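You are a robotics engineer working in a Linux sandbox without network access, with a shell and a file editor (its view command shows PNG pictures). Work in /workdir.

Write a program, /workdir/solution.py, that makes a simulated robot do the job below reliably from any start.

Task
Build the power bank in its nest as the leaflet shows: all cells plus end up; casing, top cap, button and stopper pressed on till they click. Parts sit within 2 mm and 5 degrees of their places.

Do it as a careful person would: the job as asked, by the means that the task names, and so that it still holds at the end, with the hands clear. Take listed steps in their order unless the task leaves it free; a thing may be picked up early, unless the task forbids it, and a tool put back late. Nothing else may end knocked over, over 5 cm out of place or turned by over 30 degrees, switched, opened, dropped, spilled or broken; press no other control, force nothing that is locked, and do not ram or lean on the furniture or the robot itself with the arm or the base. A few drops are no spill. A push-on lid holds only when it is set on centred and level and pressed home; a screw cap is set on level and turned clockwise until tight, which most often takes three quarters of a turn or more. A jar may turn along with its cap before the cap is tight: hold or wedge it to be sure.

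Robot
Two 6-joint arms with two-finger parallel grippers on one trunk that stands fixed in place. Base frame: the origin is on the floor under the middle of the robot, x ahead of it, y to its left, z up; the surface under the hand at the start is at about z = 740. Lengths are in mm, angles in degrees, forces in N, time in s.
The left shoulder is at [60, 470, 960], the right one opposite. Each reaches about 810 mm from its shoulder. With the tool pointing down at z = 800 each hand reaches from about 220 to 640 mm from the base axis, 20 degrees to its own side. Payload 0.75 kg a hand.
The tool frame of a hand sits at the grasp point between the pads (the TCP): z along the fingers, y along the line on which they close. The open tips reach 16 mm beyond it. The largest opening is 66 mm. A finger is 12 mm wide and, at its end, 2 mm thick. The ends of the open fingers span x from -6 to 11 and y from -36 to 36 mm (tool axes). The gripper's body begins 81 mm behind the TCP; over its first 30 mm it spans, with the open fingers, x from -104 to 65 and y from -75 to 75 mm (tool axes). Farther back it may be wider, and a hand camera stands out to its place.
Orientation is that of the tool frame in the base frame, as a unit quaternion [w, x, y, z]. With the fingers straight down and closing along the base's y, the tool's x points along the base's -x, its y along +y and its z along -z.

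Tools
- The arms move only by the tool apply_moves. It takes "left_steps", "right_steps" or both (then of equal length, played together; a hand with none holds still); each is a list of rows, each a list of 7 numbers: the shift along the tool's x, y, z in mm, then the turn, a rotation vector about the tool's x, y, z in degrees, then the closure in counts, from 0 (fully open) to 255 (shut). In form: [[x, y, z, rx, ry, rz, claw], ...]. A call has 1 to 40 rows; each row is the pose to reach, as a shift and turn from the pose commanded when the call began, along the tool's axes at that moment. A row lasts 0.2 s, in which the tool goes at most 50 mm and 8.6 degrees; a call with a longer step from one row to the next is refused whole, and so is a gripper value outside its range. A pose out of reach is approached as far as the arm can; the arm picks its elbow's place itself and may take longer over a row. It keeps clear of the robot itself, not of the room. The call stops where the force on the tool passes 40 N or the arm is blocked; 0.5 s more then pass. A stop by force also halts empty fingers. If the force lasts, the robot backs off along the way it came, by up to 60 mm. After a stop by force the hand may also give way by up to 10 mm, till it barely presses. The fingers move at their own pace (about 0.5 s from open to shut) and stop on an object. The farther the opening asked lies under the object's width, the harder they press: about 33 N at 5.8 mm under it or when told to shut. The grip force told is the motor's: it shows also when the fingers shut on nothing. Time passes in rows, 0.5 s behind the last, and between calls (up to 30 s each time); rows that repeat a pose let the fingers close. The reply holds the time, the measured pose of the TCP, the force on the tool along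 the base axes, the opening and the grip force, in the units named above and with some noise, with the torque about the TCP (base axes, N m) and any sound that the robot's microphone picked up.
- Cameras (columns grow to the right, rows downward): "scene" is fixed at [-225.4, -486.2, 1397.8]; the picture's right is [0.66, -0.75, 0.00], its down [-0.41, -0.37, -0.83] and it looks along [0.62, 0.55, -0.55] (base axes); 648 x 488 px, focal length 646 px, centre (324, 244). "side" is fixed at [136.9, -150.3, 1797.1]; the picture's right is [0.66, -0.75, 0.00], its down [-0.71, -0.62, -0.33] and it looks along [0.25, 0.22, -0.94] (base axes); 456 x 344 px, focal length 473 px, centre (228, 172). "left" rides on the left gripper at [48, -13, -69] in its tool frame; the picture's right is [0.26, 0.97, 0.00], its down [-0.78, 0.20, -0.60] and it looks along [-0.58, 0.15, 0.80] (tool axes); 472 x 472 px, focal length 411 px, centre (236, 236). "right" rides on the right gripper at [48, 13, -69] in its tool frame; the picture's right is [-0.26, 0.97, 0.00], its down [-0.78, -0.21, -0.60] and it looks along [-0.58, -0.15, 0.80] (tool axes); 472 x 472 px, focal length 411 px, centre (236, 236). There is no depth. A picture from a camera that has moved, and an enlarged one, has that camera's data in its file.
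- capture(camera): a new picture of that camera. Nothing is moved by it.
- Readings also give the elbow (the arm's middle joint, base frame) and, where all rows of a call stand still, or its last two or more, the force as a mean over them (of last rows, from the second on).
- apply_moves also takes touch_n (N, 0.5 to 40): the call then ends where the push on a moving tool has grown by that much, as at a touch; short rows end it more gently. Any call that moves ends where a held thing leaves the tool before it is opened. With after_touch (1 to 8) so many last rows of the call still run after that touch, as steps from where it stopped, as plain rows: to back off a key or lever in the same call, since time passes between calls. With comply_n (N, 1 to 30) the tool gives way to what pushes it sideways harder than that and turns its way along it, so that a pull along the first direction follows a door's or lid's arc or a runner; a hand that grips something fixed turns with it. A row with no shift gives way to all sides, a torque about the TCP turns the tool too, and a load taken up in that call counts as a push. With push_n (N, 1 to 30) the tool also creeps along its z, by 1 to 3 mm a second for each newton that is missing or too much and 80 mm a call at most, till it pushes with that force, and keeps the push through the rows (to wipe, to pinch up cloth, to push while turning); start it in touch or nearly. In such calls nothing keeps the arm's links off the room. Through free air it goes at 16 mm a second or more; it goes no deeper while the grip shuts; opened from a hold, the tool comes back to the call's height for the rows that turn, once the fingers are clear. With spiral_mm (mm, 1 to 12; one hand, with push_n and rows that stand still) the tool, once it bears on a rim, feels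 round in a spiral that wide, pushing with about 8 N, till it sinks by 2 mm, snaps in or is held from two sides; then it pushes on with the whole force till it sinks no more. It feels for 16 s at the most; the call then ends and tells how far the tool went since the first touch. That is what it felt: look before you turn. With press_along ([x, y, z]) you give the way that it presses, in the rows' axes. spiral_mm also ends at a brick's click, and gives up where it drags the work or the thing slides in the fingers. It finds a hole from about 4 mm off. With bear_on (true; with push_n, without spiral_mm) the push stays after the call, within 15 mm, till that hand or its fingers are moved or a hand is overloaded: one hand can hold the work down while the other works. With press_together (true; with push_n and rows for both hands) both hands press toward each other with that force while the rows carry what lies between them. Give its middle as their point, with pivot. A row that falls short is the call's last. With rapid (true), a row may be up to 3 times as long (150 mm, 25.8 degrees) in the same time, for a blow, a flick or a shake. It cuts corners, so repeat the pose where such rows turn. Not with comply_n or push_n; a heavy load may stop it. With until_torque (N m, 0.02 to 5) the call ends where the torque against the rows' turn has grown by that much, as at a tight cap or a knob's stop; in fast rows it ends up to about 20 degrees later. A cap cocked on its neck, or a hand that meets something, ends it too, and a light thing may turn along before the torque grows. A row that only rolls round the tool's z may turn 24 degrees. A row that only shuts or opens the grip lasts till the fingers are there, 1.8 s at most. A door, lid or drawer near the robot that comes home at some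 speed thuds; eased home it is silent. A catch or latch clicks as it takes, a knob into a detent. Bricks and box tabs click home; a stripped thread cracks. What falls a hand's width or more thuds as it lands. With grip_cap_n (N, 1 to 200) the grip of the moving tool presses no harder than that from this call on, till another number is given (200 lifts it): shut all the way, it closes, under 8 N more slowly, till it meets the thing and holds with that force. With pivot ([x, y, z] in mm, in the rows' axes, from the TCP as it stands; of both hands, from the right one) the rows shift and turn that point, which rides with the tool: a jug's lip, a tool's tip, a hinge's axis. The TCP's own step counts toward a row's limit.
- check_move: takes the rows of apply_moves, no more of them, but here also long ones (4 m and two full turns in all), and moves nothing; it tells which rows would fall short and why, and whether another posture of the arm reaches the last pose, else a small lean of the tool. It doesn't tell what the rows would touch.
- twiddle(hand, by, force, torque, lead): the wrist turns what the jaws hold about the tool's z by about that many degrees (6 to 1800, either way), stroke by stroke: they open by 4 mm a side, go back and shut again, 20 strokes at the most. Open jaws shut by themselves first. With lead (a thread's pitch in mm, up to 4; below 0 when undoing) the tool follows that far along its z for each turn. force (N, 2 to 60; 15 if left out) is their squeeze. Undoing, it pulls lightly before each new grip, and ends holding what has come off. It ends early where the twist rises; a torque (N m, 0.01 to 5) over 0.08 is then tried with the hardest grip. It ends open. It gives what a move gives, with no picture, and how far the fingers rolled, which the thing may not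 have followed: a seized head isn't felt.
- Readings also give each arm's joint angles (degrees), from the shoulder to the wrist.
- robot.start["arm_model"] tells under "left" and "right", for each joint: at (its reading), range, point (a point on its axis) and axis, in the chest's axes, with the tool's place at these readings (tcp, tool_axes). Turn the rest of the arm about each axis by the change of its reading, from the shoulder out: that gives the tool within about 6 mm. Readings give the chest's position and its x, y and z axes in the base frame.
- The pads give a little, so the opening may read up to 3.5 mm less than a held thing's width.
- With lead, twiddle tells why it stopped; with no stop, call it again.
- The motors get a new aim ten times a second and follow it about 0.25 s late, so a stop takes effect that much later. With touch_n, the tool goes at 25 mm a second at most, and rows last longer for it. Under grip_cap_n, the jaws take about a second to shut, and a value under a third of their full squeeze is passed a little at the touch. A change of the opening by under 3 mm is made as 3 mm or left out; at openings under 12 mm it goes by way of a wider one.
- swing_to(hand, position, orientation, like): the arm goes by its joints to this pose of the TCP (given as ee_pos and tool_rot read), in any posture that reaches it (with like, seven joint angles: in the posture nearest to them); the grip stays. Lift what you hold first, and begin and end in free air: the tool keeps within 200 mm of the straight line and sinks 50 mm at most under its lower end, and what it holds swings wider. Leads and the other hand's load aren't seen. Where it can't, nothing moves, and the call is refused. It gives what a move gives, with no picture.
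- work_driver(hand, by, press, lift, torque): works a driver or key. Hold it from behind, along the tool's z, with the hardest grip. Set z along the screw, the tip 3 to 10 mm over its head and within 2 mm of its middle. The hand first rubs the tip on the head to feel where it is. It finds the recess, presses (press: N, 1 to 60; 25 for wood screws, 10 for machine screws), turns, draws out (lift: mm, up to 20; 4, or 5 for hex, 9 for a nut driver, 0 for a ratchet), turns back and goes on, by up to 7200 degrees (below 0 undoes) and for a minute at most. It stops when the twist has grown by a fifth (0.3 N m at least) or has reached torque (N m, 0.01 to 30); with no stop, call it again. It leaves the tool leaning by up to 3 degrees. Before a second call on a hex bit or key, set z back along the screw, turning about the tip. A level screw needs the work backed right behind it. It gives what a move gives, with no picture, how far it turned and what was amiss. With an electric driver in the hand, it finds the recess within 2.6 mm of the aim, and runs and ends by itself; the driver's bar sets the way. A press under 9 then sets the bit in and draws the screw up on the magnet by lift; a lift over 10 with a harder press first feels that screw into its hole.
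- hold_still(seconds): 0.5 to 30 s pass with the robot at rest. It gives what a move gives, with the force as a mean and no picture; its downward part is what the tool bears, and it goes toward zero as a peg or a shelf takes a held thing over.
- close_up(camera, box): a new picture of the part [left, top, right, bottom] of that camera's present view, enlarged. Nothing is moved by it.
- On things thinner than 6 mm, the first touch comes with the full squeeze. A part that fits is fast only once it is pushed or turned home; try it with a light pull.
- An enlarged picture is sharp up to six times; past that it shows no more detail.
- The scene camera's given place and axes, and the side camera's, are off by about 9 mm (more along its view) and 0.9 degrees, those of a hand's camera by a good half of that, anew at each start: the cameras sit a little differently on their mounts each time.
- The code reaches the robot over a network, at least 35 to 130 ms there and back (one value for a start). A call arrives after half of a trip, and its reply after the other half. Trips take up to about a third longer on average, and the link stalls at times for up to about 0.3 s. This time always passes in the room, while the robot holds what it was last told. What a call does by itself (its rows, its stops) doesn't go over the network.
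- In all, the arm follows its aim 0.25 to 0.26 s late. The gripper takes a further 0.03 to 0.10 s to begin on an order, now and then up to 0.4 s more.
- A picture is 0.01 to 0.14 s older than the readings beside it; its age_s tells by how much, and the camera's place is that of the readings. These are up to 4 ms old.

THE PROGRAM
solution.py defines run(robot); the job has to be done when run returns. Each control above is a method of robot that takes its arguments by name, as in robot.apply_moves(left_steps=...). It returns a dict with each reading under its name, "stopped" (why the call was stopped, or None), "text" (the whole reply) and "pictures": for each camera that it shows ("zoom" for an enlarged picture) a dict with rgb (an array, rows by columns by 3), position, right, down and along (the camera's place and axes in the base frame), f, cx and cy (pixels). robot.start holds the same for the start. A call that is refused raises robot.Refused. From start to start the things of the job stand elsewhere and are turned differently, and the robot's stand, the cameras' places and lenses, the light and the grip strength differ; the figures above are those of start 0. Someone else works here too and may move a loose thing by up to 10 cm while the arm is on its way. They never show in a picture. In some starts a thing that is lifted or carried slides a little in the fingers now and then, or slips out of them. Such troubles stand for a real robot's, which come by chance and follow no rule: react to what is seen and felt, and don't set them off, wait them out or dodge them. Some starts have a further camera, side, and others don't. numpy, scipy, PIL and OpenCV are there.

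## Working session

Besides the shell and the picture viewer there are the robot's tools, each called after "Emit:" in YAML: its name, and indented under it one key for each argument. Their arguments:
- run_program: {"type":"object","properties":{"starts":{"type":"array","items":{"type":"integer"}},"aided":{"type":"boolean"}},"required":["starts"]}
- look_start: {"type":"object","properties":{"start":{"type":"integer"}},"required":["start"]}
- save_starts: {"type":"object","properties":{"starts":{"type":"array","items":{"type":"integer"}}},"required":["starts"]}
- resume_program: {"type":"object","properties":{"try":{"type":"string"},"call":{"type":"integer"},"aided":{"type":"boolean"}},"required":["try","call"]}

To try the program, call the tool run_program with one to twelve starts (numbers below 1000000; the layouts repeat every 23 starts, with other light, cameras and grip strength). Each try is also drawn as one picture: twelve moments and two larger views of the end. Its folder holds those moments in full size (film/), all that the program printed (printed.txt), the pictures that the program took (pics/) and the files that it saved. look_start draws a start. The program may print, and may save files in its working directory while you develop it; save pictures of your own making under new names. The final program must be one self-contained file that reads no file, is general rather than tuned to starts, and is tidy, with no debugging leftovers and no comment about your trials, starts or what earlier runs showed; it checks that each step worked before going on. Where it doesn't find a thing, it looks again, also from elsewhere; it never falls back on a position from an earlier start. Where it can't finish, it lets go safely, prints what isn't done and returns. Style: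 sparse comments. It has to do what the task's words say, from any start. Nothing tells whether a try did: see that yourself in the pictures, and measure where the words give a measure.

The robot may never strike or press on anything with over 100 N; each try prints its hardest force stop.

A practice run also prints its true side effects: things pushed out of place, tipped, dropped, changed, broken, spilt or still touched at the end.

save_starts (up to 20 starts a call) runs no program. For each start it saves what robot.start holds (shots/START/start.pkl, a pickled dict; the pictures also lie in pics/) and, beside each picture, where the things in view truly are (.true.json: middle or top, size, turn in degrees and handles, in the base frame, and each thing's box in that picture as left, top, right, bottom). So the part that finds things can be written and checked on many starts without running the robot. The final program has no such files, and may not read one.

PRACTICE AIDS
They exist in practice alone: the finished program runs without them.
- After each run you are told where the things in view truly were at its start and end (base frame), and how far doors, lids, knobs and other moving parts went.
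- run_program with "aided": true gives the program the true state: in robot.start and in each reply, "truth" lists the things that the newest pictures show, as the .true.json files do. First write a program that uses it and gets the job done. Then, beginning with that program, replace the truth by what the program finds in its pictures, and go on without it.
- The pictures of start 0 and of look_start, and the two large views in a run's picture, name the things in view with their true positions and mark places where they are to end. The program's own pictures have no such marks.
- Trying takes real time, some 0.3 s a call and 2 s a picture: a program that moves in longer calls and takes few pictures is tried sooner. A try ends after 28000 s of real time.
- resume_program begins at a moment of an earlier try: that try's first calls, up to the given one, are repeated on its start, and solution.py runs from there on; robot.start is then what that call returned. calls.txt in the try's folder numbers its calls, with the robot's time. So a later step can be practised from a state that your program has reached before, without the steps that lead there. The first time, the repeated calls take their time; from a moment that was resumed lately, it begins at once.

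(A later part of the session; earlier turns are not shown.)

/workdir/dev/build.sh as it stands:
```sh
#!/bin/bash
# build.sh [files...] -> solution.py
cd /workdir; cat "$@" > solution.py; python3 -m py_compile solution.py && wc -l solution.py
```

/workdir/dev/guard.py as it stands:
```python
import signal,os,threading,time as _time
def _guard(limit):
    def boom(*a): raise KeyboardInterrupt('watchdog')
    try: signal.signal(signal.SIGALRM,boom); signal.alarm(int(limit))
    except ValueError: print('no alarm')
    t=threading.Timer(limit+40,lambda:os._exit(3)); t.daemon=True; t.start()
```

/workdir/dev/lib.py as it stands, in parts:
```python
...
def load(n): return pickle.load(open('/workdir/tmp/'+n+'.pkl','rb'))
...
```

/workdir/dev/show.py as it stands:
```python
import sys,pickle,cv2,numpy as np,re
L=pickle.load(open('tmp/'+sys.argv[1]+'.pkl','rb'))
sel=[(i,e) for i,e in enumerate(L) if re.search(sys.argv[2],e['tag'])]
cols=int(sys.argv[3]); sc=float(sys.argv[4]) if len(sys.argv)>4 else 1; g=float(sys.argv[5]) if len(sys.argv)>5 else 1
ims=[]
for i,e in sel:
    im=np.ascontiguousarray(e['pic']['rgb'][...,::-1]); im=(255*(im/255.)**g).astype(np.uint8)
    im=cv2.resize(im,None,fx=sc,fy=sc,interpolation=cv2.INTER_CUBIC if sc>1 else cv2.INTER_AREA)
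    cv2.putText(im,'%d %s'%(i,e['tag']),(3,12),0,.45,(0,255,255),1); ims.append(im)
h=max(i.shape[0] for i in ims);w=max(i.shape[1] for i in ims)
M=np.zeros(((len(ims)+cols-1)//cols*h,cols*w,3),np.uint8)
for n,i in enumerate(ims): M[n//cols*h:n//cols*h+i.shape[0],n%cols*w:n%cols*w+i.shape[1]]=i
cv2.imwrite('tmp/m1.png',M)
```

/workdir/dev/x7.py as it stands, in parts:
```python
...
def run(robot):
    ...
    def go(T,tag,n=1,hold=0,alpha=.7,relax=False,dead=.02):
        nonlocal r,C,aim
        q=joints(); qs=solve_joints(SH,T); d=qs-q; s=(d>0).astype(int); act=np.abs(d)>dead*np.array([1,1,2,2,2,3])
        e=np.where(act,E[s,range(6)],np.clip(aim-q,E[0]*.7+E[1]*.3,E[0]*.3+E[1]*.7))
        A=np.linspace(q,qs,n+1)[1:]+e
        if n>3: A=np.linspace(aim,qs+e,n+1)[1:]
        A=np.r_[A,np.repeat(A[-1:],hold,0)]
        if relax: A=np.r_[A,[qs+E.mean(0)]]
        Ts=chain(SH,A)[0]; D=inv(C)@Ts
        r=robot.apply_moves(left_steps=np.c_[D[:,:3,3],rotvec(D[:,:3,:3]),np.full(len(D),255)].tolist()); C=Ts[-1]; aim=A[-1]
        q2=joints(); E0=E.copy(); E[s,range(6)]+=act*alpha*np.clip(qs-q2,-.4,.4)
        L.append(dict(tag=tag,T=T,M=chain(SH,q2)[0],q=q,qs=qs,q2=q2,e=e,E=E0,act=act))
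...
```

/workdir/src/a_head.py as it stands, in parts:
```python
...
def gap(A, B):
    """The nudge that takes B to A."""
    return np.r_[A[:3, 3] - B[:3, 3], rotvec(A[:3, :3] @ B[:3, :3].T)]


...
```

Emit:
run_program:
  starts: [3,120]

```text
start 3: the program crashed; ended at 12 s after 11 calls; force stops 0; side effects: none; picture: runs/010_start3/film.png
truly, at the start (base frame, mm): bottom cap middle [336.0, 118.0, 745.0], turned 103.0 degrees; green contact plate middle [393.0, 302.0, 754.0], turned -89.0 degrees; black cell holder middle [470.0, 335.0, 752.0], turned 95.0 degrees; round cell middle [332.0, 24.0, 772.0], turned -109.0 degrees; round cell middle [566.0, -83.0, 778.0], turned -88.0 degrees; round cell middle [647.0, -192.0, 772.0], turned -102.0 degrees; round cell middle [562.0, -264.0, 772.0], turned -143.0 degrees; round cell middle [497.0, -283.0, 772.0], turned -74.0 degrees; orange cell holder middle [415.0, 54.0, 748.0], turned -72.0 degrees; red contact plate middle [503.0, -125.0, 754.0], turned -88.0 degrees; control board middle [447.0, -128.0, 758.0], turned -88.0 degrees; outer casing middle [323.0, 277.0, 760.0], turned 105.0 degrees; top cap middle [387.0, -30.0, 751.0], turned -180.0 degrees; power button middle [448.0, -216.0, 752.0], turned -30.0 degrees; dust stopper middle [313.0, -289.0, 746.0], turned 78.0 degrees; cell mat middle [445.0, -128.0, 750.0], turned -88.0 degrees
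truly, at the end (base frame, mm): bottom cap middle [336.0, 118.0, 745.0], turned 103.0 degrees; green contact plate middle [393.0, 302.0, 754.0], turned -89.0 degrees; black cell holder middle [470.0, 335.0, 752.0], turned 95.0 degrees; round cell middle [332.0, 24.0, 772.0], turned -109.0 degrees; round cell middle [566.0, -83.0, 778.0], turned -88.0 degrees; round cell middle [647.0, -192.0, 772.0], turned -102.0 degrees; round cell middle [562.0, -264.0, 772.0], turned -143.0 degrees; round cell middle [497.0, -283.0, 772.0], turned -74.0 degrees; orange cell holder middle [415.0, 54.0, 748.0], turned -72.0 degrees; red contact plate middle [503.0, -125.0, 754.0], turned -88.0 degrees; control board middle [447.0, -128.0, 758.0], turned -88.0 degrees; outer casing middle [323.0, 277.0, 760.0], turned 105.0 degrees; top cap middle [387.0, -30.0, 751.0], turned -180.0 degrees; power button middle [448.0, -216.0, 752.0], turned -30.0 degrees; dust stopper middle [313.0, -289.0, 746.0], turned 78.0 degrees; narrow parts mat middle [454.0, 303.0, 746.0], turned -89.0 degrees
Traceback (most recent call last):
  File "solution.py", line 175, in run
    T=nudged(T0,np.r_[rng.normal(size=2)*1.5,15,rng.normal(size=3)*.3]); go(T,name+'up',**kw)
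                                                                         ~~^^^^^^^^^^^^^^^^^^
  File "solution.py", line 167, in go
    r=robot.apply_moves(left_steps=np.c_[D[:,:3,3],rotvec(D[:,:3,:3]),np.full(len(D),255)].tolist()); C=Ts[-1]; aim=A[-1]
Refused: row 1 steps farther than a row can; nothing moved

start 120: the program crashed; ended at 18 s after 20 calls; force stops 0; side effects: none; picture: runs/010_start120/film.png
truly, at the start (base frame, mm): bottom cap middle [404.0, 218.0, 745.0], turned -2.0 degrees; green contact plate middle [379.0, 350.0, 754.0], turned -96.0 degrees; black cell holder middle [364.0, 69.0, 746.0], turned -74.0 degrees; round cell middle [584.0, 18.0, 772.0], turned -91.0 degrees; round cell middle [552.0, -129.0, 778.0], turned -93.0 degrees; round cell middle [550.0, -169.0, 778.0], turned -93.0 degrees; round cell middle [619.0, -179.0, 772.0], turned -35.0 degrees; round cell middle [338.0, -239.0, 778.0], turned 150.0 degrees; orange cell holder middle [541.0, 164.0, 751.0], turned 4.0 degrees; red contact plate middle [486.0, -166.0, 754.0], turned -93.0 degrees; control board middle [430.0, -163.0, 758.0], turned -93.0 degrees; outer casing middle [609.0, 363.0, 759.0], turned -34.0 degrees; top cap middle [374.0, -65.0, 751.0], turned 159.0 degrees; power button middle [496.0, -49.0, 746.0], turned -8.0 degrees; dust stopper middle [485.0, 73.0, 756.0], turned 91.0 degrees; cell mat middle [428.0, -163.0, 750.0], turned -93.0 degrees
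truly, at the end (base frame, mm): bottom cap middle [404.0, 218.0, 745.0], turned -2.0 degrees; green contact plate middle [379.0, 350.0, 754.0], turned -96.0 degrees; black cell holder middle [364.0, 69.0, 746.0], turned -74.0 degrees; round cell middle [584.0, 18.0, 772.0], turned -91.0 degrees; round cell middle [552.0, -129.0, 778.0], turned -93.0 degrees; round cell middle [550.0, -169.0, 778.0], turned -93.0 degrees; round cell middle [619.0, -179.0, 772.0], turned -35.0 degrees; round cell middle [338.0, -239.0, 778.0], turned 150.0 degrees; orange cell holder middle [541.0, 164.0, 751.0], turned 4.0 degrees; red contact plate middle [486.0, -166.0, 754.0], turned -93.0 degrees; control board middle [430.0, -163.0, 758.0], turned -93.0 degrees; outer casing middle [609.0, 363.0, 759.0], turned -34.0 degrees; top cap middle [374.0, -65.0, 751.0], turned 159.0 degrees; power button middle [496.0, -49.0, 746.0], turned -8.0 degrees; dust stopper middle [485.0, 73.0, 756.0], turned 91.0 degrees; leaflet middle [719.0, 75.0, 873.0], turned -90.0 degrees
Traceback (most recent call last):
  File "solution.py", line 175, in run
    T=nudged(T0,np.r_[rng.normal(size=2)*1.5,15,rng.normal(size=3)*.3]); go(T,name+'up',**kw)
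                                                                         ~~^^^^^^^^^^^^^^^^^^
  File "solution.py", line 167, in go
    r=robot.apply_moves(left_steps=np.c_[D[:,:3,3],rotvec(D[:,:3,:3]),np.full(len(D),255)].tolist()); C=Ts[-1]; aim=A[-1]
Refused: row 1 steps farther than a row can; nothing moved
```

```bash
cd /workdir; sed -i 's/        A=np.linspace(q,qs,n+1)\[1:\]+e/        n=max(n,int(np.abs(d).max()\/1.5)+1); A=np.linspace(q,qs,n+1)[1:]+e/; s/if n>3: A=np/if n>8: A=np/' dev/x7.py; dev/build.sh src/a_head.py src/e_kin.py dev/guard.py dev/x7.py; cat > dev/t10.py <<'E'
exec(open('/workdir/dev/lib.py').read())
for d in sys.argv[1:]:
    L=pickle.load(open(d+'/log.pkl','rb')); G={}
    for e in L: G.setdefault(e['tag'],[]).append(gap(e['M'],e['T']))
    print(d)
    for k,v in G.items(): print('%-7s'%k,'rms',np.sqrt(np.mean(np.square(v),0)),'max',np.abs(v).max(0)[:3],'mean',np.mean(v,0)[:3])
    print(L[len(L)//2-1]['E'],'\n',L[-1]['E'])
E
```

```text
179 solution.py
```

Emit:
run_program:
  starts: [3,120]
  aided: true

```text
start 3: the program crashed; ended at 0 s after 1 calls; force stops 0; side effects: none; picture: runs/011_start3/film.png
truly, at the start (base frame, mm): bottom cap middle [336.0, 118.0, 745.0], turned 103.0 degrees; green contact plate middle [393.0, 302.0, 754.0], turned -89.0 degrees; black cell holder middle [470.0, 335.0, 752.0], turned 95.0 degrees; round cell middle [332.0, 24.0, 772.0], turned -109.0 degrees; round cell middle [566.0, -83.0, 778.0], turned -88.0 degrees; round cell middle [647.0, -192.0, 772.0], turned -102.0 degrees; round cell middle [562.0, -264.0, 772.0], turned -143.0 degrees; round cell middle [497.0, -283.0, 772.0], turned -74.0 degrees; orange cell holder middle [415.0, 54.0, 748.0],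 turned -72.0 degrees; red contact plate middle [503.0, -125.0, 754.0], turned -88.0 degrees; control board middle [447.0, -128.0, 758.0], turned -88.0 degrees; outer casing middle [323.0, 277.0, 760.0], turned 105.0 degrees; top cap middle [387.0, -30.0, 751.0], turned -180.0 degrees; power button middle [448.0, -216.0, 752.0], turned -30.0 degrees; dust stopper middle [313.0, -289.0, 746.0], turned 78.0 degrees; cell mat middle [445.0, -128.0, 750.0], turned -88.0 degrees
truly, at the end (base frame, mm): bottom cap middle [336.0, 118.0, 745.0], turned 103.0 degrees; green contact plate middle [393.0, 302.0, 754.0], turned -89.0 degrees; black cell holder middle [470.0, 335.0, 752.0], turned 95.0 degrees; round cell middle [332.0, 24.0, 772.0], turned -109.0 degrees; round cell middle [566.0, -83.0, 778.0], turned -88.0 degrees; round cell middle [647.0, -192.0, 772.0], turned -102.0 degrees; round cell middle [562.0, -264.0, 772.0], turned -143.0 degrees; round cell middle [497.0, -283.0, 772.0], turned -74.0 degrees; orange cell holder middle [415.0, 54.0, 748.0], turned -72.0 degrees; red contact plate middle [503.0, -125.0, 754.0], turned -88.0 degrees; control board middle [447.0, -128.0, 758.0], turned -88.0 degrees; outer casing middle [323.0, 277.0, 760.0], turned 105.0 degrees; top cap middle [387.0, -30.0, 751.0], turned -180.0 degrees; power button middle [448.0, -216.0, 752.0], turned -30.0 degrees; dust stopper middle [313.0, -289.0, 746.0], turned 78.0 degrees; cell mat middle [445.0, -128.0, 750.0], turned -88.0 degrees
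Traceback (most recent call last):
  File "solution.py", line 172, in run
    go(shifted(T0,(0,0,20)),'big',16,2)
    ~~^^^^^^^^^^^^^^^^^^^^^^^^^^^^^^^^^
  File "solution.py", line 167, in go
    r=robot.apply_moves(left_steps=np.c_[D[:,:3,3],rotvec(D[:,:3,:3]),np.full(len(D),255)].tolist()); C=Ts[-1]; aim=A[-1]
Refused: the rows must be a list of 1 to 40 entries

start 120: the program crashed; ended at 0 s after 1 calls; force stops 0; side effects: none; picture: runs/011_start120/film.png
truly, at the start (base frame, mm): bottom cap middle [404.0, 218.0, 745.0], turned -2.0 degrees; green contact plate middle [379.0, 350.0, 754.0], turned -96.0 degrees; black cell holder middle [364.0, 69.0, 746.0], turned -74.0 degrees; round cell middle [584.0, 18.0, 772.0], turned -91.0 degrees; round cell middle [552.0, -129.0, 778.0], turned -93.0 degrees; round cell middle [550.0, -169.0, 778.0], turned -93.0 degrees; round cell middle [619.0, -179.0, 772.0], turned -35.0 degrees; round cell middle [338.0, -239.0, 778.0], turned 150.0 degrees; orange cell holder middle [541.0, 164.0, 751.0], turned 4.0 degrees; red contact plate middle [486.0, -166.0, 754.0], turned -93.0 degrees; control board middle [430.0, -163.0, 758.0], turned -93.0 degrees; outer casing middle [609.0, 363.0, 759.0], turned -34.0 degrees; top cap middle [374.0, -65.0, 751.0], turned 159.0 degrees; power button middle [496.0, -49.0, 746.0], turned -8.0 degrees; dust stopper middle [485.0, 73.0, 756.0], turned 91.0 degrees; cell mat middle [428.0, -163.0, 750.0], turned -93.0 degrees
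truly, at the end (base frame, mm): bottom cap middle [404.0, 218.0, 745.0], turned -2.0 degrees; green contact plate middle [379.0, 350.0, 754.0], turned -96.0 degrees; black cell holder middle [364.0, 69.0, 746.0], turned -74.0 degrees; round cell middle [584.0, 18.0, 772.0], turned -91.0 degrees; round cell middle [552.0, -129.0, 778.0], turned -93.0 degrees; round cell middle [550.0, -169.0, 778.0], turned -93.0 degrees; round cell middle [619.0, -179.0, 772.0], turned -35.0 degrees; round cell middle [338.0, -239.0, 778.0], turned 150.0 degrees; orange cell holder middle [541.0, 164.0, 751.0], turned 4.0 degrees; red contact plate middle [486.0, -166.0, 754.0], turned -93.0 degrees; control board middle [430.0, -163.0, 758.0], turned -93.0 degrees; outer casing middle [609.0, 363.0, 759.0], turned -34.0 degrees; top cap middle [374.0, -65.0, 751.0], turned 159.0 degrees; power button middle [496.0, -49.0, 746.0], turned -8.0 degrees; dust stopper middle [485.0, 73.0, 756.0], turned 91.0 degrees; cell mat middle [428.0, -163.0, 750.0], turned -93.0 degrees
Traceback (most recent call last):
  File "solution.py", line 172, in run
    go(shifted(T0,(0,0,20)),'big',16,2)
    ~~^^^^^^^^^^^^^^^^^^^^^^^^^^^^^^^^^
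  File "solution.py", line 167, in go
    r=robot.apply_moves(left_steps=np.c_[D[:,:3,3],rotvec(D[:,:3,:3]),np.full(len(D),255)].tolist()); C=Ts[-1]; aim=A[-1]
Refused: the rows must be a list of 1 to 40 entries
```

```bash
cd /workdir; python3 dev/t10.py runs/011*
```

```text
Traceback (most recent call last):
  File "/workdir/dev/t10.py", line 3, in <module>
    L=pickle.load(open(d+'/log.pkl','rb')); G={}
                  ~~~~^^^^^^^^^^^^^^^^^^^
FileNotFoundError: [Errno 2] No such file or directory: 'runs/011_start120/log.pkl'
```

```bash
cd /workdir; which gcc cc clang tcc; sed -i 's/n=max(n,int(np.abs(d).max()\/1.5)+1);/n=max(n,min(16,int(np.abs(d).max()\/1.5)+1));/' dev/x7.py; dev/build.sh src/a_head.py src/e_kin.py dev/guard.py dev/x7.py; cat > dev/dry.py <<'E'
# dry run of solution.py against a kinematic stand-in that only validates the calls
import pickle,runpy,os,sys,numpy as np
from scipy.spatial.transform import Rotation as Ro
G=runpy.run_path('/workdir/solution.py'); os.chdir('/workdir/tmp')
class R:
    class Refused(Exception): pass
    def __init__(s):
        s.start=pickle.load(open('/workdir/shots/%s/start.pkl'%(sys.argv[1] if len(sys.argv)>1 else 3),'rb')); s.r=dict(s.start); s.T={}; s.n=0; s.t=0; s.p=0
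        for h in('left','right'):
            q=s.r[h+'_tool_rot']; s.T[h]=G['pose'](s.r[h+'_ee_pos'],Ro.from_quat(q[1:]+q[:1]).as_matrix())
    def apply_moves(s,left_steps=None,right_steps=None,**kw):
        s.n+=1; s.r=dict(s.r,stopped=None); s.t+=.5+.2*len(left_steps or right_steps)
        for h,rows in(('left',left_steps),('right',right_steps)):
            if rows is None: continue
            rows=np.array(rows); assert 1<=len(rows)<=40 and np.isfinite(rows).all()
            Ts=np.r_[[np.eye(4)],G['pose'](rows[:,:3],G['rot'](rows[:,3:6]))]; D=G['inv'](Ts[:-1])@Ts[1:]
            assert G['norm'](D[:,:3,3]).max()<=50 and G['norm'](G['rotvec'](D[:,:3,:3])).max()<=8.6
            T=s.T[h]=s.T[h]@Ts[-1]; q=Ro.from_matrix(T[:3,:3]).as_quat(); s.r[h+'_ee_pos']=list(T[:3,3]); s.r[h+'_tool_rot']=[q[3],*q[:3]]
            j=G['solve_joints'](np.array([60,470 if h=='left' else -470,960.]),T); assert np.isfinite(j).all()
            s.r[h+'_joint angles']=list(np.insert(j*([-1,1,1,-1,1,-1] if h=='left' else 1),2,0))
        return s.r
    def hold_still(s,seconds): return s.r
    def capture(s,camera): s.p+=1; return s.r
    def close_up(s,camera,box): s.p+=1; return dict(s.r,pictures={'zoom':s.r['pictures'][camera]})
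r=R(); G['run'](r); print('dry ok: calls',r.n,'sim s %.0f'%r.t,'pictures',r.p)
E
timeout 100 python3 dev/dry.py
```

```text
179 solution.py
dry ok: calls 218 sim s 266 pictures 0which: no gcc in (/usr/local/sbin:/usr/local/bin:/usr/sbin:/usr/bin:/sbin:/bin)
which: no cc in (/usr/local/sbin:/usr/local/bin:/usr/sbin:/usr/bin:/sbin:/bin)
which: no clang in (/usr/local/sbin:/usr/local/bin:/usr/sbin:/usr/bin:/sbin:/bin)
which: no tcc in (/usr/local/sbin:/usr/local/bin:/usr/sbin:/usr/bin:/sbin:/bin)
```

Emit:
run_program:
  starts: [3,120]
  aided: true

```text
start 3: the program ran to its end; ended at 285 s after 218 calls; force stops 0; side effects: none; picture: runs/012_start3/film.png
truly, at the start (base frame, mm): bottom cap middle [336.0, 118.0, 745.0], turned 103.0 degrees; green contact plate middle [393.0, 302.0, 754.0], turned -89.0 degrees; black cell holder middle [470.0, 335.0, 752.0], turned 95.0 degrees; round cell middle [332.0, 24.0, 772.0], turned -109.0 degrees; round cell middle [566.0, -83.0, 778.0], turned -88.0 degrees; round cell middle [647.0, -192.0, 772.0], turned -102.0 degrees; round cell middle [562.0, -264.0, 772.0], turned -143.0 degrees; round cell middle [497.0, -283.0, 772.0], turned -74.0 degrees; orange cell holder middle [415.0, 54.0, 748.0], turned -72.0 degrees; red contact plate middle [503.0, -125.0, 754.0], turned -88.0 degrees; control board middle [447.0, -128.0, 758.0], turned -88.0 degrees; outer casing middle [323.0, 277.0, 760.0], turned 105.0 degrees; top cap middle [387.0, -30.0, 751.0], turned -180.0 degrees; power button middle [448.0, -216.0, 752.0], turned -30.0 degrees; dust stopper middle [313.0, -289.0, 746.0], turned 78.0 degrees; cell mat middle [445.0, -128.0, 750.0], turned -88.0 degrees
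truly, at the end (base frame, mm): bottom cap middle [336.0, 118.0, 745.0], turned 103.0 degrees; green contact plate middle [393.0, 302.0, 754.0], turned -89.0 degrees; black cell holder middle [470.0, 335.0, 752.0], turned 95.0 degrees; round cell middle [332.0, 24.0, 772.0], turned -109.0 degrees; round cell middle [566.0, -83.0, 778.0], turned -88.0 degrees; round cell middle [647.0, -192.0, 772.0], turned -102.0 degrees; round cell middle [562.0, -264.0, 772.0], turned -143.0 degrees; round cell middle [497.0, -283.0, 772.0], turned -74.0 degrees; orange cell holder middle [415.0, 54.0, 748.0], turned -72.0 degrees; red contact plate middle [503.0, -125.0, 754.0], turned -88.0 degrees; control board middle [447.0, -128.0, 758.0], turned -88.0 degrees; outer casing middle [323.0, 277.0, 760.0], turned 105.0 degrees; top cap middle [387.0, -30.0, 751.0], turned -180.0 degrees; power button middle [448.0, -216.0, 752.0], turned -30.0 degrees; dust stopper middle [313.0, -289.0, 746.0], turned 78.0 degrees; cell mat middle [445.0, -128.0, 750.0], turned -88.0 degrees

start 120: the program ran to its end; ended at 281 s after 218 calls; force stops 0; side effects: none; picture: runs/012_start120/film.png
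truly, at the start (base frame, mm): bottom cap middle [404.0, 218.0, 745.0], turned -2.0 degrees; green contact plate middle [379.0, 350.0, 754.0], turned -96.0 degrees; black cell holder middle [364.0, 69.0, 746.0], turned -74.0 degrees; round cell middle [584.0, 18.0, 772.0], turned -91.0 degrees; round cell middle [552.0, -129.0, 778.0], turned -93.0 degrees; round cell middle [550.0, -169.0, 778.0], turned -93.0 degrees; round cell middle [619.0, -179.0, 772.0], turned -35.0 degrees; round cell middle [338.0, -239.0, 778.0], turned 150.0 degrees; orange cell holder middle [541.0, 164.0, 751.0], turned 4.0 degrees; red contact plate middle [486.0, -166.0, 754.0], turned -93.0 degrees; control board middle [430.0, -163.0, 758.0], turned -93.0 degrees; outer casing middle [609.0, 363.0, 759.0], turned -34.0 degrees; top cap middle [374.0, -65.0, 751.0], turned 159.0 degrees; power button middle [496.0, -49.0, 746.0], turned -8.0 degrees; dust stopper middle [485.0, 73.0, 756.0], turned 91.0 degrees; cell mat middle [428.0, -163.0, 750.0], turned -93.0 degrees
truly, at the end (base frame, mm): bottom cap middle [404.0, 218.0, 745.0], turned -2.0 degrees; green contact plate middle [379.0, 350.0, 754.0], turned -96.0 degrees; black cell holder middle [364.0, 69.0, 746.0], turned -74.0 degrees; round cell middle [584.0, 18.0, 772.0], turned -91.0 degrees; round cell middle [552.0, -129.0, 778.0], turned -93.0 degrees; round cell middle [550.0, -169.0, 778.0], turned -93.0 degrees; round cell middle [619.0, -179.0, 772.0], turned -35.0 degrees; round cell middle [338.0, -239.0, 778.0], turned 150.0 degrees; orange cell holder middle [541.0, 164.0, 751.0], turned 4.0 degrees; red contact plate middle [486.0, -166.0, 754.0], turned -93.0 degrees; control board middle [430.0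, -163.0, 758.0], turned -93.0 degrees; outer casing middle [609.0, 363.0, 759.0], turned -34.0 degrees; top cap middle [374.0, -65.0, 751.0], turned 159.0 degrees; power button middle [496.0, -49.0, 746.0], turned -8.0 degrees; dust stopper middle [485.0, 73.0, 756.0], turned 91.0 degrees; leaflet middle [719.0, 75.0, 873.0], turned -90.0 degrees
```

```bash
cd /workdir; python3 dev/t10.py runs/012*
```

```text
runs/012_start120
big     rms [1.03 0.04 1.18 0.14 0.11 0.13] max [1.05 0.04 1.41] mean [-1.03 -0.   -1.16]
Aup     rms [1.09 1.01 1.71 0.19 0.2  0.17] max [2.42 1.93 3.47] mean [0.07 0.08 0.82]
Adown   rms [0.55 0.94 2.06 0.17 0.15 0.24] max [1.17 1.41 3.43] mean [-0.03  0.06  0.83]
Afix1   rms [1.   0.83 2.39 0.21 0.28 0.2 ] max [2.39 1.58 3.8 ] mean [-0.07 -0.07 -0.4 ]
Afix2   rms [0.73 0.48 2.5  0.21 0.27 0.21] max [1.37 0.93 4.91] mean [-0.05  0.08 -0.11]
Aside   rms [0.64 0.4  1.17 0.15 0.15 0.17] max [1.19 0.65 2.29] mean [0.06 0.08 0.02]
Aside2  rms [0.92 0.7  1.34 0.21 0.13 0.13] max [1.96 1.85 2.77] mean [ 0.28 -0.34 -0.14]
Ain     rms [0.65 0.6  1.57 0.18 0.22 0.21] max [1.49 1.56 3.2 ] mean [ 0.   -0.16 -0.3 ]
Bup     rms [1.35 0.74 0.79 0.26 0.2  0.18] max [2.04 1.16 1.4 ] mean [-0.54 -0.28 -0.14]
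Bdown   rms [0.62 0.62 1.8  0.15 0.2  0.14] max [1.   1.29 3.42] mean [-0.02  0.14  0.8 ]
Bfix1   rms [0.69 0.56 1.41 0.07 0.19 0.11] max [1.26 0.95 3.38] mean [-0.48  0.14 -0.86]
Bfix2   rms [0.87 0.98 1.03 0.19 0.26 0.15] max [1.57 2.25 1.61] mean [-0.08 -0.08 -0.37]
Bside   rms [0.83 1.03 1.43 0.21 0.24 0.14] max [1.71 2.32 3.1 ] mean [ 0.57 -0.03  0.05]
Bside2  rms [0.74 0.88 1.26 0.21 0.2  0.11] max [1.91 1.41 1.8 ] mean [0.35 0.04 0.43]
Bin     rms [0.74 0.69 1.58 0.16 0.17 0.17] max [1.87 1.32 3.6 ] mean [ 0.14  0.25 -0.27]
Cup     rms [1.01 0.69 2.06 0.2  0.22 0.09] max [2.03 0.88 3.5 ] mean [0.03 0.21 0.47]
Cdown   rms [0.9  0.75 1.66 0.09 0.14 0.14] max [1.51 1.56 2.74] mean [-0.3   0.19 -0.14]
Cfix1   rms [0.66 0.65 1.5  0.14 0.16 0.14] max [1.29 0.98 2.82] mean [ 0.43 -0.04 -0.7 ]
Cfix2   rms [0.81 0.71 1.75 0.15 0.15 0.13] max [1.61 1.3  3.49] mean [ 0.11 -0.24 -0.27]
Cside   rms [1.09 0.71 1.5  0.19 0.27 0.15] max [2.39 1.46 2.61] mean [-0.02  0.08 -0.4 ]
Cside2  rms [0.75 0.6  1.16 0.13 0.21 0.13] max [1.78 1.43 1.89] mean [-0.08 -0.02  0.48]
Cin     rms [0.78 0.6  1.35 0.11 0.15 0.17] max [1.5  1.19 2.9 ] mean [-0.11 -0.12  0.31]
[[-0.14 -1.93 -0.11 -0.05 -0.36 -0.37]
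 [ 0.13  0.37  0.73  0.41 -0.27  0.06]] 
 [[-0.08 -2.31  0.01  0.08 -0.44 -0.2 ]
 [ 0.15  0.39  0.87  0.02 -0.32 -0.06]]
runs/012_start3
big     rms [1.04 0.82 1.33 0.27 0.27 0.11] max [1.48 1.01 1.82] mean [-0.73  0.79 -1.16]
Aup     rms [0.58 0.78 1.63 0.13 0.13 0.18] max [1.23 1.55 2.49] mean [ 0.1  -0.24  0.04]
Adown   rms [1.06 0.98 1.11 0.22 0.13 0.16] max [1.68 2.03 2.3 ] mean [ 0.16 -0.02  0.05]
Afix1   rms [1.27 0.87 1.92 0.18 0.27 0.16] max [2.16 1.46 3.  ] mean [-0.33 -0.12 -1.39]
Afix2   rms [1.13 0.65 1.91 0.18 0.2  0.13] max [2.34 1.26 4.19] mean [ 0.45 -0.44  0.49]
Aside   rms [1.46 0.87 1.76 0.16 0.22 0.28] max [2.36 1.8  4.1 ] mean [ 0.04  0.36 -0.42]
Aside2  rms [1.27 0.9  1.67 0.2  0.24 0.18] max [2.19 1.64 3.69] mean [-0.36  0.25 -0.33]
Ain     rms [0.86 0.6  1.55 0.17 0.23 0.13] max [2.13 1.34 3.19] mean [-0.44  0.15 -0.49]
Bup     rms [0.58 1.04 1.56 0.21 0.22 0.14] max [0.98 2.4  2.49] mean [0.17 0.23 0.27]
Bdown   rms [0.94 0.78 1.87 0.19 0.13 0.17] max [1.82 1.32 2.89] mean [-0.45 -0.54  1.67]
Bfix1   rms [1.2  0.71 1.65 0.22 0.23 0.11] max [2.83 1.59 3.47] mean [ 0.05  0.23 -0.86]
Bfix2   rms [0.55 0.43 1.15 0.1  0.12 0.14] max [0.95 0.71 2.12] mean [ 0.3  -0.18  0.3 ]
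Bside   rms [0.51 0.54 1.39 0.17 0.16 0.14] max [0.97 1.17 2.11] mean [0.26 0.23 0.7 ]
Bside2  rms [0.8  0.71 1.21 0.18 0.1  0.19] max [1.69 1.28 2.2 ] mean [-0.33  0.01  0.19]
Bin     rms [0.8  0.68 1.3  0.18 0.22 0.13] max [2.03 1.86 2.41] mean [-0.26  0.2  -0.41]
Cup     rms [0.78 0.98 1.22 0.13 0.09 0.09] max [1.2  2.09 2.19] mean [-0.01  0.01 -0.26]
Cdown   rms [0.83 0.88 1.85 0.22 0.2  0.07] max [1.69 1.98 3.01] mean [-0.23  0.42  0.7 ]
Cfix1   rms [0.58 0.44 1.36 0.13 0.17 0.08] max [1.26 0.88 2.79] mean [ 0.09  0.01 -0.52]
Cfix2   rms [0.81 0.67 1.43 0.16 0.15 0.17] max [1.16 1.43 2.52] mean [-0.03 -0.32 -0.26]
Cside   rms [1.15 0.76 1.5  0.19 0.25 0.2 ] max [2.11 1.38 2.69] mean [ 0.62 -0.1   0.44]
Cside2  rms [1.24 0.52 1.06 0.21 0.22 0.17] max [2.15 0.85 2.1 ] mean [ 0.04  0.03 -0.04]
Cin     rms [0.72 0.68 1.61 0.16 0.2  0.12] max [2.   1.54 3.08] mean [-0.18  0.04 -0.19]
[[-0.17 -1.97 -0.27  0.11 -0.5  -0.33]
 [ 0.19  0.42  0.4   0.28  0.14 -0.01]] 
 [[-0.16 -2.06 -0.22  0.2  -0.28 -0.24]
 [ 0.16  0.6   0.55  0.25 -0.31  0.08]]
```

```bash
cd /workdir; ls -l --time-style=full-iso runs/012*/ runs/009*/ | cut -c30-; head -5 runs/012_start3/calls.txt | cut -c1-300; python3 - <<'E'
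exec(open('/workdir/dev/lib.py').read())
L=pickle.load(open('runs/012_start3/log.pkl','rb'))
f=lambda v,n=2:' '.join(('%5.'+str(n)+'f')%x for x in v)
for e in L[37:73]: print('%-6s'%e['tag'],'want',f(e['qs']-e['q']),'| got',f(e['q2']-e['q']),'| e_end',f(e['qs']+e['e']-e['q2']))
E
```

```text
278 1970-01-01 00:00:00.000000000 +0000 calls.txt
096 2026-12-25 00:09:06.592410121 +0000 film
679 1970-01-01 00:00:00.000000000 +0000 film.png
415 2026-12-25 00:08:53.392212926 +0000 log.pkl
096 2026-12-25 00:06:31.385168674 +0000 pics
  0 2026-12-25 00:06:31.331548886 +0000 printed.txt
603 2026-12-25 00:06:30.843228897 +0000 solution.py



279 1970-01-01 00:00:00.000000000 +0000 calls.txt
096 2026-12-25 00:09:08.244410191 +0000 film
381 1970-01-01 00:00:00.000000000 +0000 film.png
539 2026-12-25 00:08:55.254618528 +0000 log.pkl
096 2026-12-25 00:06:32.339438217 +0000 pics
  0 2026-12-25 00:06:32.302867691 +0000 printed.txt
603 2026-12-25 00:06:31.829538232 +0000 solution.py



033 1970-01-01 00:00:00.000000000 +0000 calls.txt
096 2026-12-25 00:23:54.876447587 +0000 film
067 1970-01-01 00:00:00.000000000 +0000 film.png
926 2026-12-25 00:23:26.521703046 +0000 log.pkl
096 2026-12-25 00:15:37.569272915 +0000 pics
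  0 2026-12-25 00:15:37.544342657 +0000 printed.txt
235 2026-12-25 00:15:37.030739490 +0000 solution.py



034 1970-01-01 00:00:00.000000000 +0000 calls.txt
096 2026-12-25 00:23:57.444447696 +0000 film
731 1970-01-01 00:00:00.000000000 +0000 film.png
926 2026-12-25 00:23:31.271418333 +0000 log.pkl
096 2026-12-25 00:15:37.775074182 +0000 pics
  0 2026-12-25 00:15:37.743871180 +0000 printed.txt
235 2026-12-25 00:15:37.238958649 +0000 solution.py
1 4.2 s apply_moves
2 4.9 s apply_moves
3 5.9 s apply_moves
4 6.7 s apply_moves
5 7.5 s apply_moves
Bup    want -0.61 -3.39  1.36  0.81  1.13 -0.71 | got -0.46 -3.20  0.77  0.52  1.58 -0.66 | e_end -0.22 -2.37  1.33  0.55 -0.54 -0.14
Bdown  want -0.16  0.74  1.81  0.30 -2.60 -0.06 | got -0.11  0.75  1.70  0.21 -2.58  0.09 | e_end -0.22  0.25  1.13  0.54 -0.64 -0.27
Bfix1  want -0.05 -0.02  0.10  0.09 -0.02 -0.15 | got -0.04  0.00  0.21  0.10 -0.02  0.00 | e_end -0.21 -0.54  0.99  0.50 -0.55 -0.39
Bfix2  want -0.01 -0.02 -0.11 -0.02  0.01 -0.16 | got  0.00 -0.02 -0.23  0.05 -0.11 -0.00 | e_end -0.09 -0.53 -0.15  0.32 -0.44 -0.49
Bside  want  0.04  0.03  0.08 -0.19  0.15 -0.21 | got  0.14  0.01  0.33 -0.25  0.09 -0.17 | e_end  0.14  0.27  0.77  0.16 -0.32 -0.48
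Bside2 want -0.09  0.02 -0.25  0.06  0.06 -0.04 | got -0.06 -0.00 -0.02  0.16 -0.01 -0.16 | e_end -0.25 -0.49 -0.42  0.41 -0.27 -0.16
Bin    want -0.04  0.22 -0.02 -0.10 -0.35  0.13 | got -0.13  0.00  0.00 -0.00 -0.59  0.04 | e_end -0.14  0.48 -0.01  0.05 -0.40  0.23
Bin    want  0.09  0.42  0.19 -0.09 -0.18  0.08 | got  0.13  0.24  0.67 -0.38 -0.44  0.37 | e_end  0.13  0.60  0.36  0.37 -0.21 -0.08
Bin    want -0.03  0.39 -0.28  0.29 -0.15 -0.29 | got -0.22  0.50 -0.44  0.54  0.05 -0.88 | e_end  0.02  0.44 -0.19  0.19 -0.48  0.13
Bup    want  0.25 -0.97 -2.94 -0.04  4.02  0.46 | got  0.23 -1.42 -2.59 -0.04  3.74  0.22 | e_end  0.16 -1.87 -0.58  0.27 -0.01  0.25
Bdown  want  0.02  1.36  0.90 -0.00 -1.87  0.23 | got  0.03  1.10  0.85 -0.02 -1.67  0.57 | e_end  0.14  0.73  0.61  0.29 -0.63 -0.17
Bfix1  want -0.01  0.26  0.05  0.02 -0.21 -0.34 | got  0.01  0.29  0.10 -0.06 -0.29 -0.12 | e_end  0.07  0.62  0.55  0.36 -0.48 -0.42
Bfix2  want -0.02 -0.04 -0.05  0.08  0.09 -0.23 | got -0.00 -0.06 -0.41  0.07  0.33 -0.38 | e_end -0.06 -2.01 -0.12  0.28 -0.34 -0.20
Bside  want -0.07 -0.37  1.11  0.14 -0.74  0.12 | got  0.03 -0.63  1.32  0.01 -1.13  0.04 | e_end -0.15 -1.75  0.36  0.41 -0.12  0.01
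Bside2 want -0.10  0.27 -0.21  0.13  0.39  0.08 | got -0.12  0.32 -0.10  0.27  0.09  0.08 | e_end -0.10  0.57 -0.33  0.23  0.03 -0.02
Bin    want  0.02  0.14  0.11 -0.14 -0.12 -0.01 | got -0.00  0.19  0.02 -0.06 -0.08  0.01 | e_end  0.17  0.54  0.51  0.20 -0.27 -0.10
Bin    want  0.02  0.15  0.30 -0.08 -0.46 -0.02 | got  0.04  0.18  0.09  0.01 -0.39  0.01 | e_end  0.15  0.53  0.70  0.13 -0.32 -0.12
Bin    want -0.01  0.19  0.42 -0.09 -0.47 -0.03 | got -0.01  0.11  0.69 -0.00 -0.73 -0.01 | e_end  0.08  0.62  0.36  0.08 -0.04 -0.15
Bup    want  0.25 -1.80 -1.48 -0.49  3.02  0.49 | got  0.18 -1.24 -2.15 -0.51  3.45  0.37 | e_end  0.23 -2.39  0.37  0.12 -0.49  0.11
Bdown  want  0.07  0.37  1.89  0.01 -2.58  0.12 | got  0.10  0.56  1.38 -0.10 -2.01  0.24 | e_end  0.18  0.41  0.95  0.27 -0.69 -0.04
Bfix1  want -0.03 -0.18  0.50  0.11 -0.57 -0.11 | got  0.00 -0.28  0.61  0.14 -0.60 -0.01 | e_end -0.14 -2.01  0.62  0.24 -0.38 -0.34
Bfix2  want -0.04  0.10 -0.10 -0.03  0.02 -0.10 | got -0.09 -0.03  0.01 -0.01 -0.16 -0.03 | e_end -0.08  0.59 -0.14  0.19 -0.19 -0.38
Bside  want -0.05 -0.07  0.24  0.24 -0.10 -0.28 | got  0.00 -0.24  0.44  0.30 -0.19 -0.24 | e_end -0.15 -1.87  0.45  0.19 -0.29 -0.39
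Bside2 want -0.06  0.17 -0.20 -0.05  0.09 -0.03 | got -0.11  0.06 -0.07 -0.00  0.00 -0.10 | e_end -0.09  0.67 -0.24  0.06 -0.25 -0.20
Bin    want  0.05  0.32  0.08 -0.05 -0.33  0.07 | got  0.06  0.26  0.38 -0.11 -0.47  0.10 | e_end  0.17  0.69  0.21  0.13 -0.18 -0.03
Bin    want -0.01  0.27 -0.09  0.06 -0.27 -0.03 | got  0.01  0.32 -0.05  0.01 -0.17  0.00 | e_end  0.07  0.62 -0.23  0.26 -0.33 -0.17
Bin    want -0.02  0.15  0.17  0.05 -0.52 -0.04 | got -0.06  0.25 -0.02  0.07 -0.34 -0.09 | e_end -0.06  0.54  0.49  0.23 -0.48 -0.11
Bup    want  0.32 -0.59 -3.63 -0.62  4.69  0.51 | got  0.22 -0.65 -3.43 -0.49  4.28  0.38 | e_end  0.27 -1.87 -0.42 -0.01  0.14  0.10
Bdown  want  0.09  0.96  1.05 -0.13 -1.74  0.14 | got  0.07  0.82  0.92 -0.29 -1.77  0.27 | e_end  0.26  0.71  0.56  0.19 -0.39 -0.07
Bfix1  want  0.02  0.14  0.13  0.16  0.04 -0.14 | got  0.11  0.39  0.04 -0.02  0.22 -0.08 | e_end  0.17  0.42  0.62  0.42 -0.46 -0.44
Bfix2  want -0.09 -0.25  0.09  0.18 -0.18 -0.06 | got -0.04 -0.11  0.21  0.20 -0.27 -0.10 | e_end -0.12 -2.02  0.47  0.35 -0.31 -0.26
Bside  want  0.04 -0.10 -0.20 -0.18 -0.03  0.23 | got -0.02 -0.08 -0.65  0.03  0.35 -0.01 | e_end  0.26 -2.00  0.09 -0.06 -0.61  0.21
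Bside2 want  0.06 -0.02  0.45 -0.21 -0.38  0.25 | got  0.03 -0.01  0.09 -0.42 -0.12  0.11 | e_end  0.27 -1.26  0.87  0.21 -0.59  0.27
Bin    want  0.03  0.18  0.59  0.21 -0.68  0.14 | got  0.05 -0.01  1.40  0.23 -1.29  0.00 | e_end  0.25  0.69 -0.06  0.34  0.10  0.37
Bin    want -0.02  0.39 -0.60 -0.02  0.20  0.14 | got -0.01  0.35 -0.11  0.18  0.10  0.20 | e_end  0.13  0.67 -0.57  0.09  0.10  0.27
Bin    want -0.01  0.24 -0.28 -0.20 -0.32 -0.05 | got  0.00  0.16 -0.24 -0.08 -0.27 -0.02 | e_end  0.12  0.74 -0.40  0.03 -0.28  0.05
```

```bash
cd /workdir
python3 - <<'E'
import pickle
for n in('e2','e3','e3_0','e3_1'):
    L=pickle.load(open('tmp/'+n+'.pkl','rb')); print(n,[(i,e['tag']) for i,e in enumerate(L)])
E
python3 dev/show.py e3 '(bot|cap|top).*_z' 3 1.3 0.5
```

```text
e2 [(0, 'bottom cap0'), (1, 'bottom cap0_z'), (2, 'bottom cap1'), (3, 'bottom cap1_z'), (4, 'bottom cap2'), (5, 'bottom cap2_z'), (6, 'green contact plate0'), (7, 'green contact plate0_z'), (8, 'green contact plate1'), (9, 'green contact plate1_z'), (10, 'green contact plate2'), (11, 'green contact plate2_z'), (12, 'orange cell holder0'), (13, 'orange cell holder0_z'), (14, 'orange cell holder1'), (15, 'orange cell holder1_z'), (16, 'orange cell holder2'), (17, 'orange cell holder2_z'), (18, 'black cell holder0'), (19, 'black cell holder0_z'), (20, 'black cell holder1'), (21, 'black cell holder1_z'), (22, 'black cell holder2'), (23, 'black cell holder2_z'), (24, 'nest0'), (25, 'nest0_z'), (26, 'nest1'), (27, 'nest1_z'), (28, 'nest2'), (29, 'nest2_z'), (30, 'control board0'), (31, 'control board0_z'), (32, 'control board1'), (33, 'control board1_z'), (34, 'control board2'), (35, 'control board2_z'), (36, 'red contact plate0'), (37, 'red contact plate0_z'), (38, 'red contact plate1'), (39, 'red contact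 plate1_z'), (40, 'red contact plate2'), (41, 'red contact plate2_z'), (42, 'top cap0'), (43, 'top cap0_z'), (44, 'top cap1'), (45, 'top cap1_z'), (46, 'top cap2'), (47, 'top cap2_z')]
e3 [(0, 'btn0'), (1, 'btn0_z'), (2, 'btn1'), (3, 'btn1_z'), (4, 'btn2'), (5, 'btn2_z'), (6, 'top0'), (7, 'top0_z'), (8, 'top1'), (9, 'top1_z'), (10, 'bot0'), (11, 'bot0_z'), (12, 'bot1'), (13, 'bot1_z'), (14, 'stp0'), (15, 'stp0_z'), (16, 'stp1'), (17, 'stp1_z'), (18, 'stp2'), (19, 'stp2_z'), (20, 'cell0'), (21, 'cell0_z'), (22, 'cell1'), (23, 'cell1_z'), (24, 'cas0'), (25, 'cas0_z'), (26, 'cas1'), (27, 'cas1_z'), (28, 'org0'), (29, 'org0_z'), (30, 'org1'), (31, 'org1_z')]
e3_0 [(0, 'btn0'), (1, 'btn0_z'), (2, 'btn1'), (3, 'btn1_z'), (4, 'btn2'), (5, 'btn2_z'), (6, 'top0'), (7, 'top0_z'), (8, 'top1'), (9, 'top1_z'), (10, 'bot0'), (11, 'bot0_z'), (12, 'bot1'), (13, 'bot1_z')]
e3_1 [(0, 'stp0'), (1, 'stp0_z'), (2, 'stp1'), (3, 'stp1_z'), (4, 'stp2'), (5, 'stp2_z'), (6, 'cell0'), (7, 'cell0_z'), (8, 'cell1'), (9, 'cell1_z'), (10, 'cas0'), (11, 'cas0_z'), (12, 'cas1'), (13, 'cas1_z'), (14, 'org0'), (15, 'org0_z'), (16, 'org1'), (17, 'org1_z')]
```

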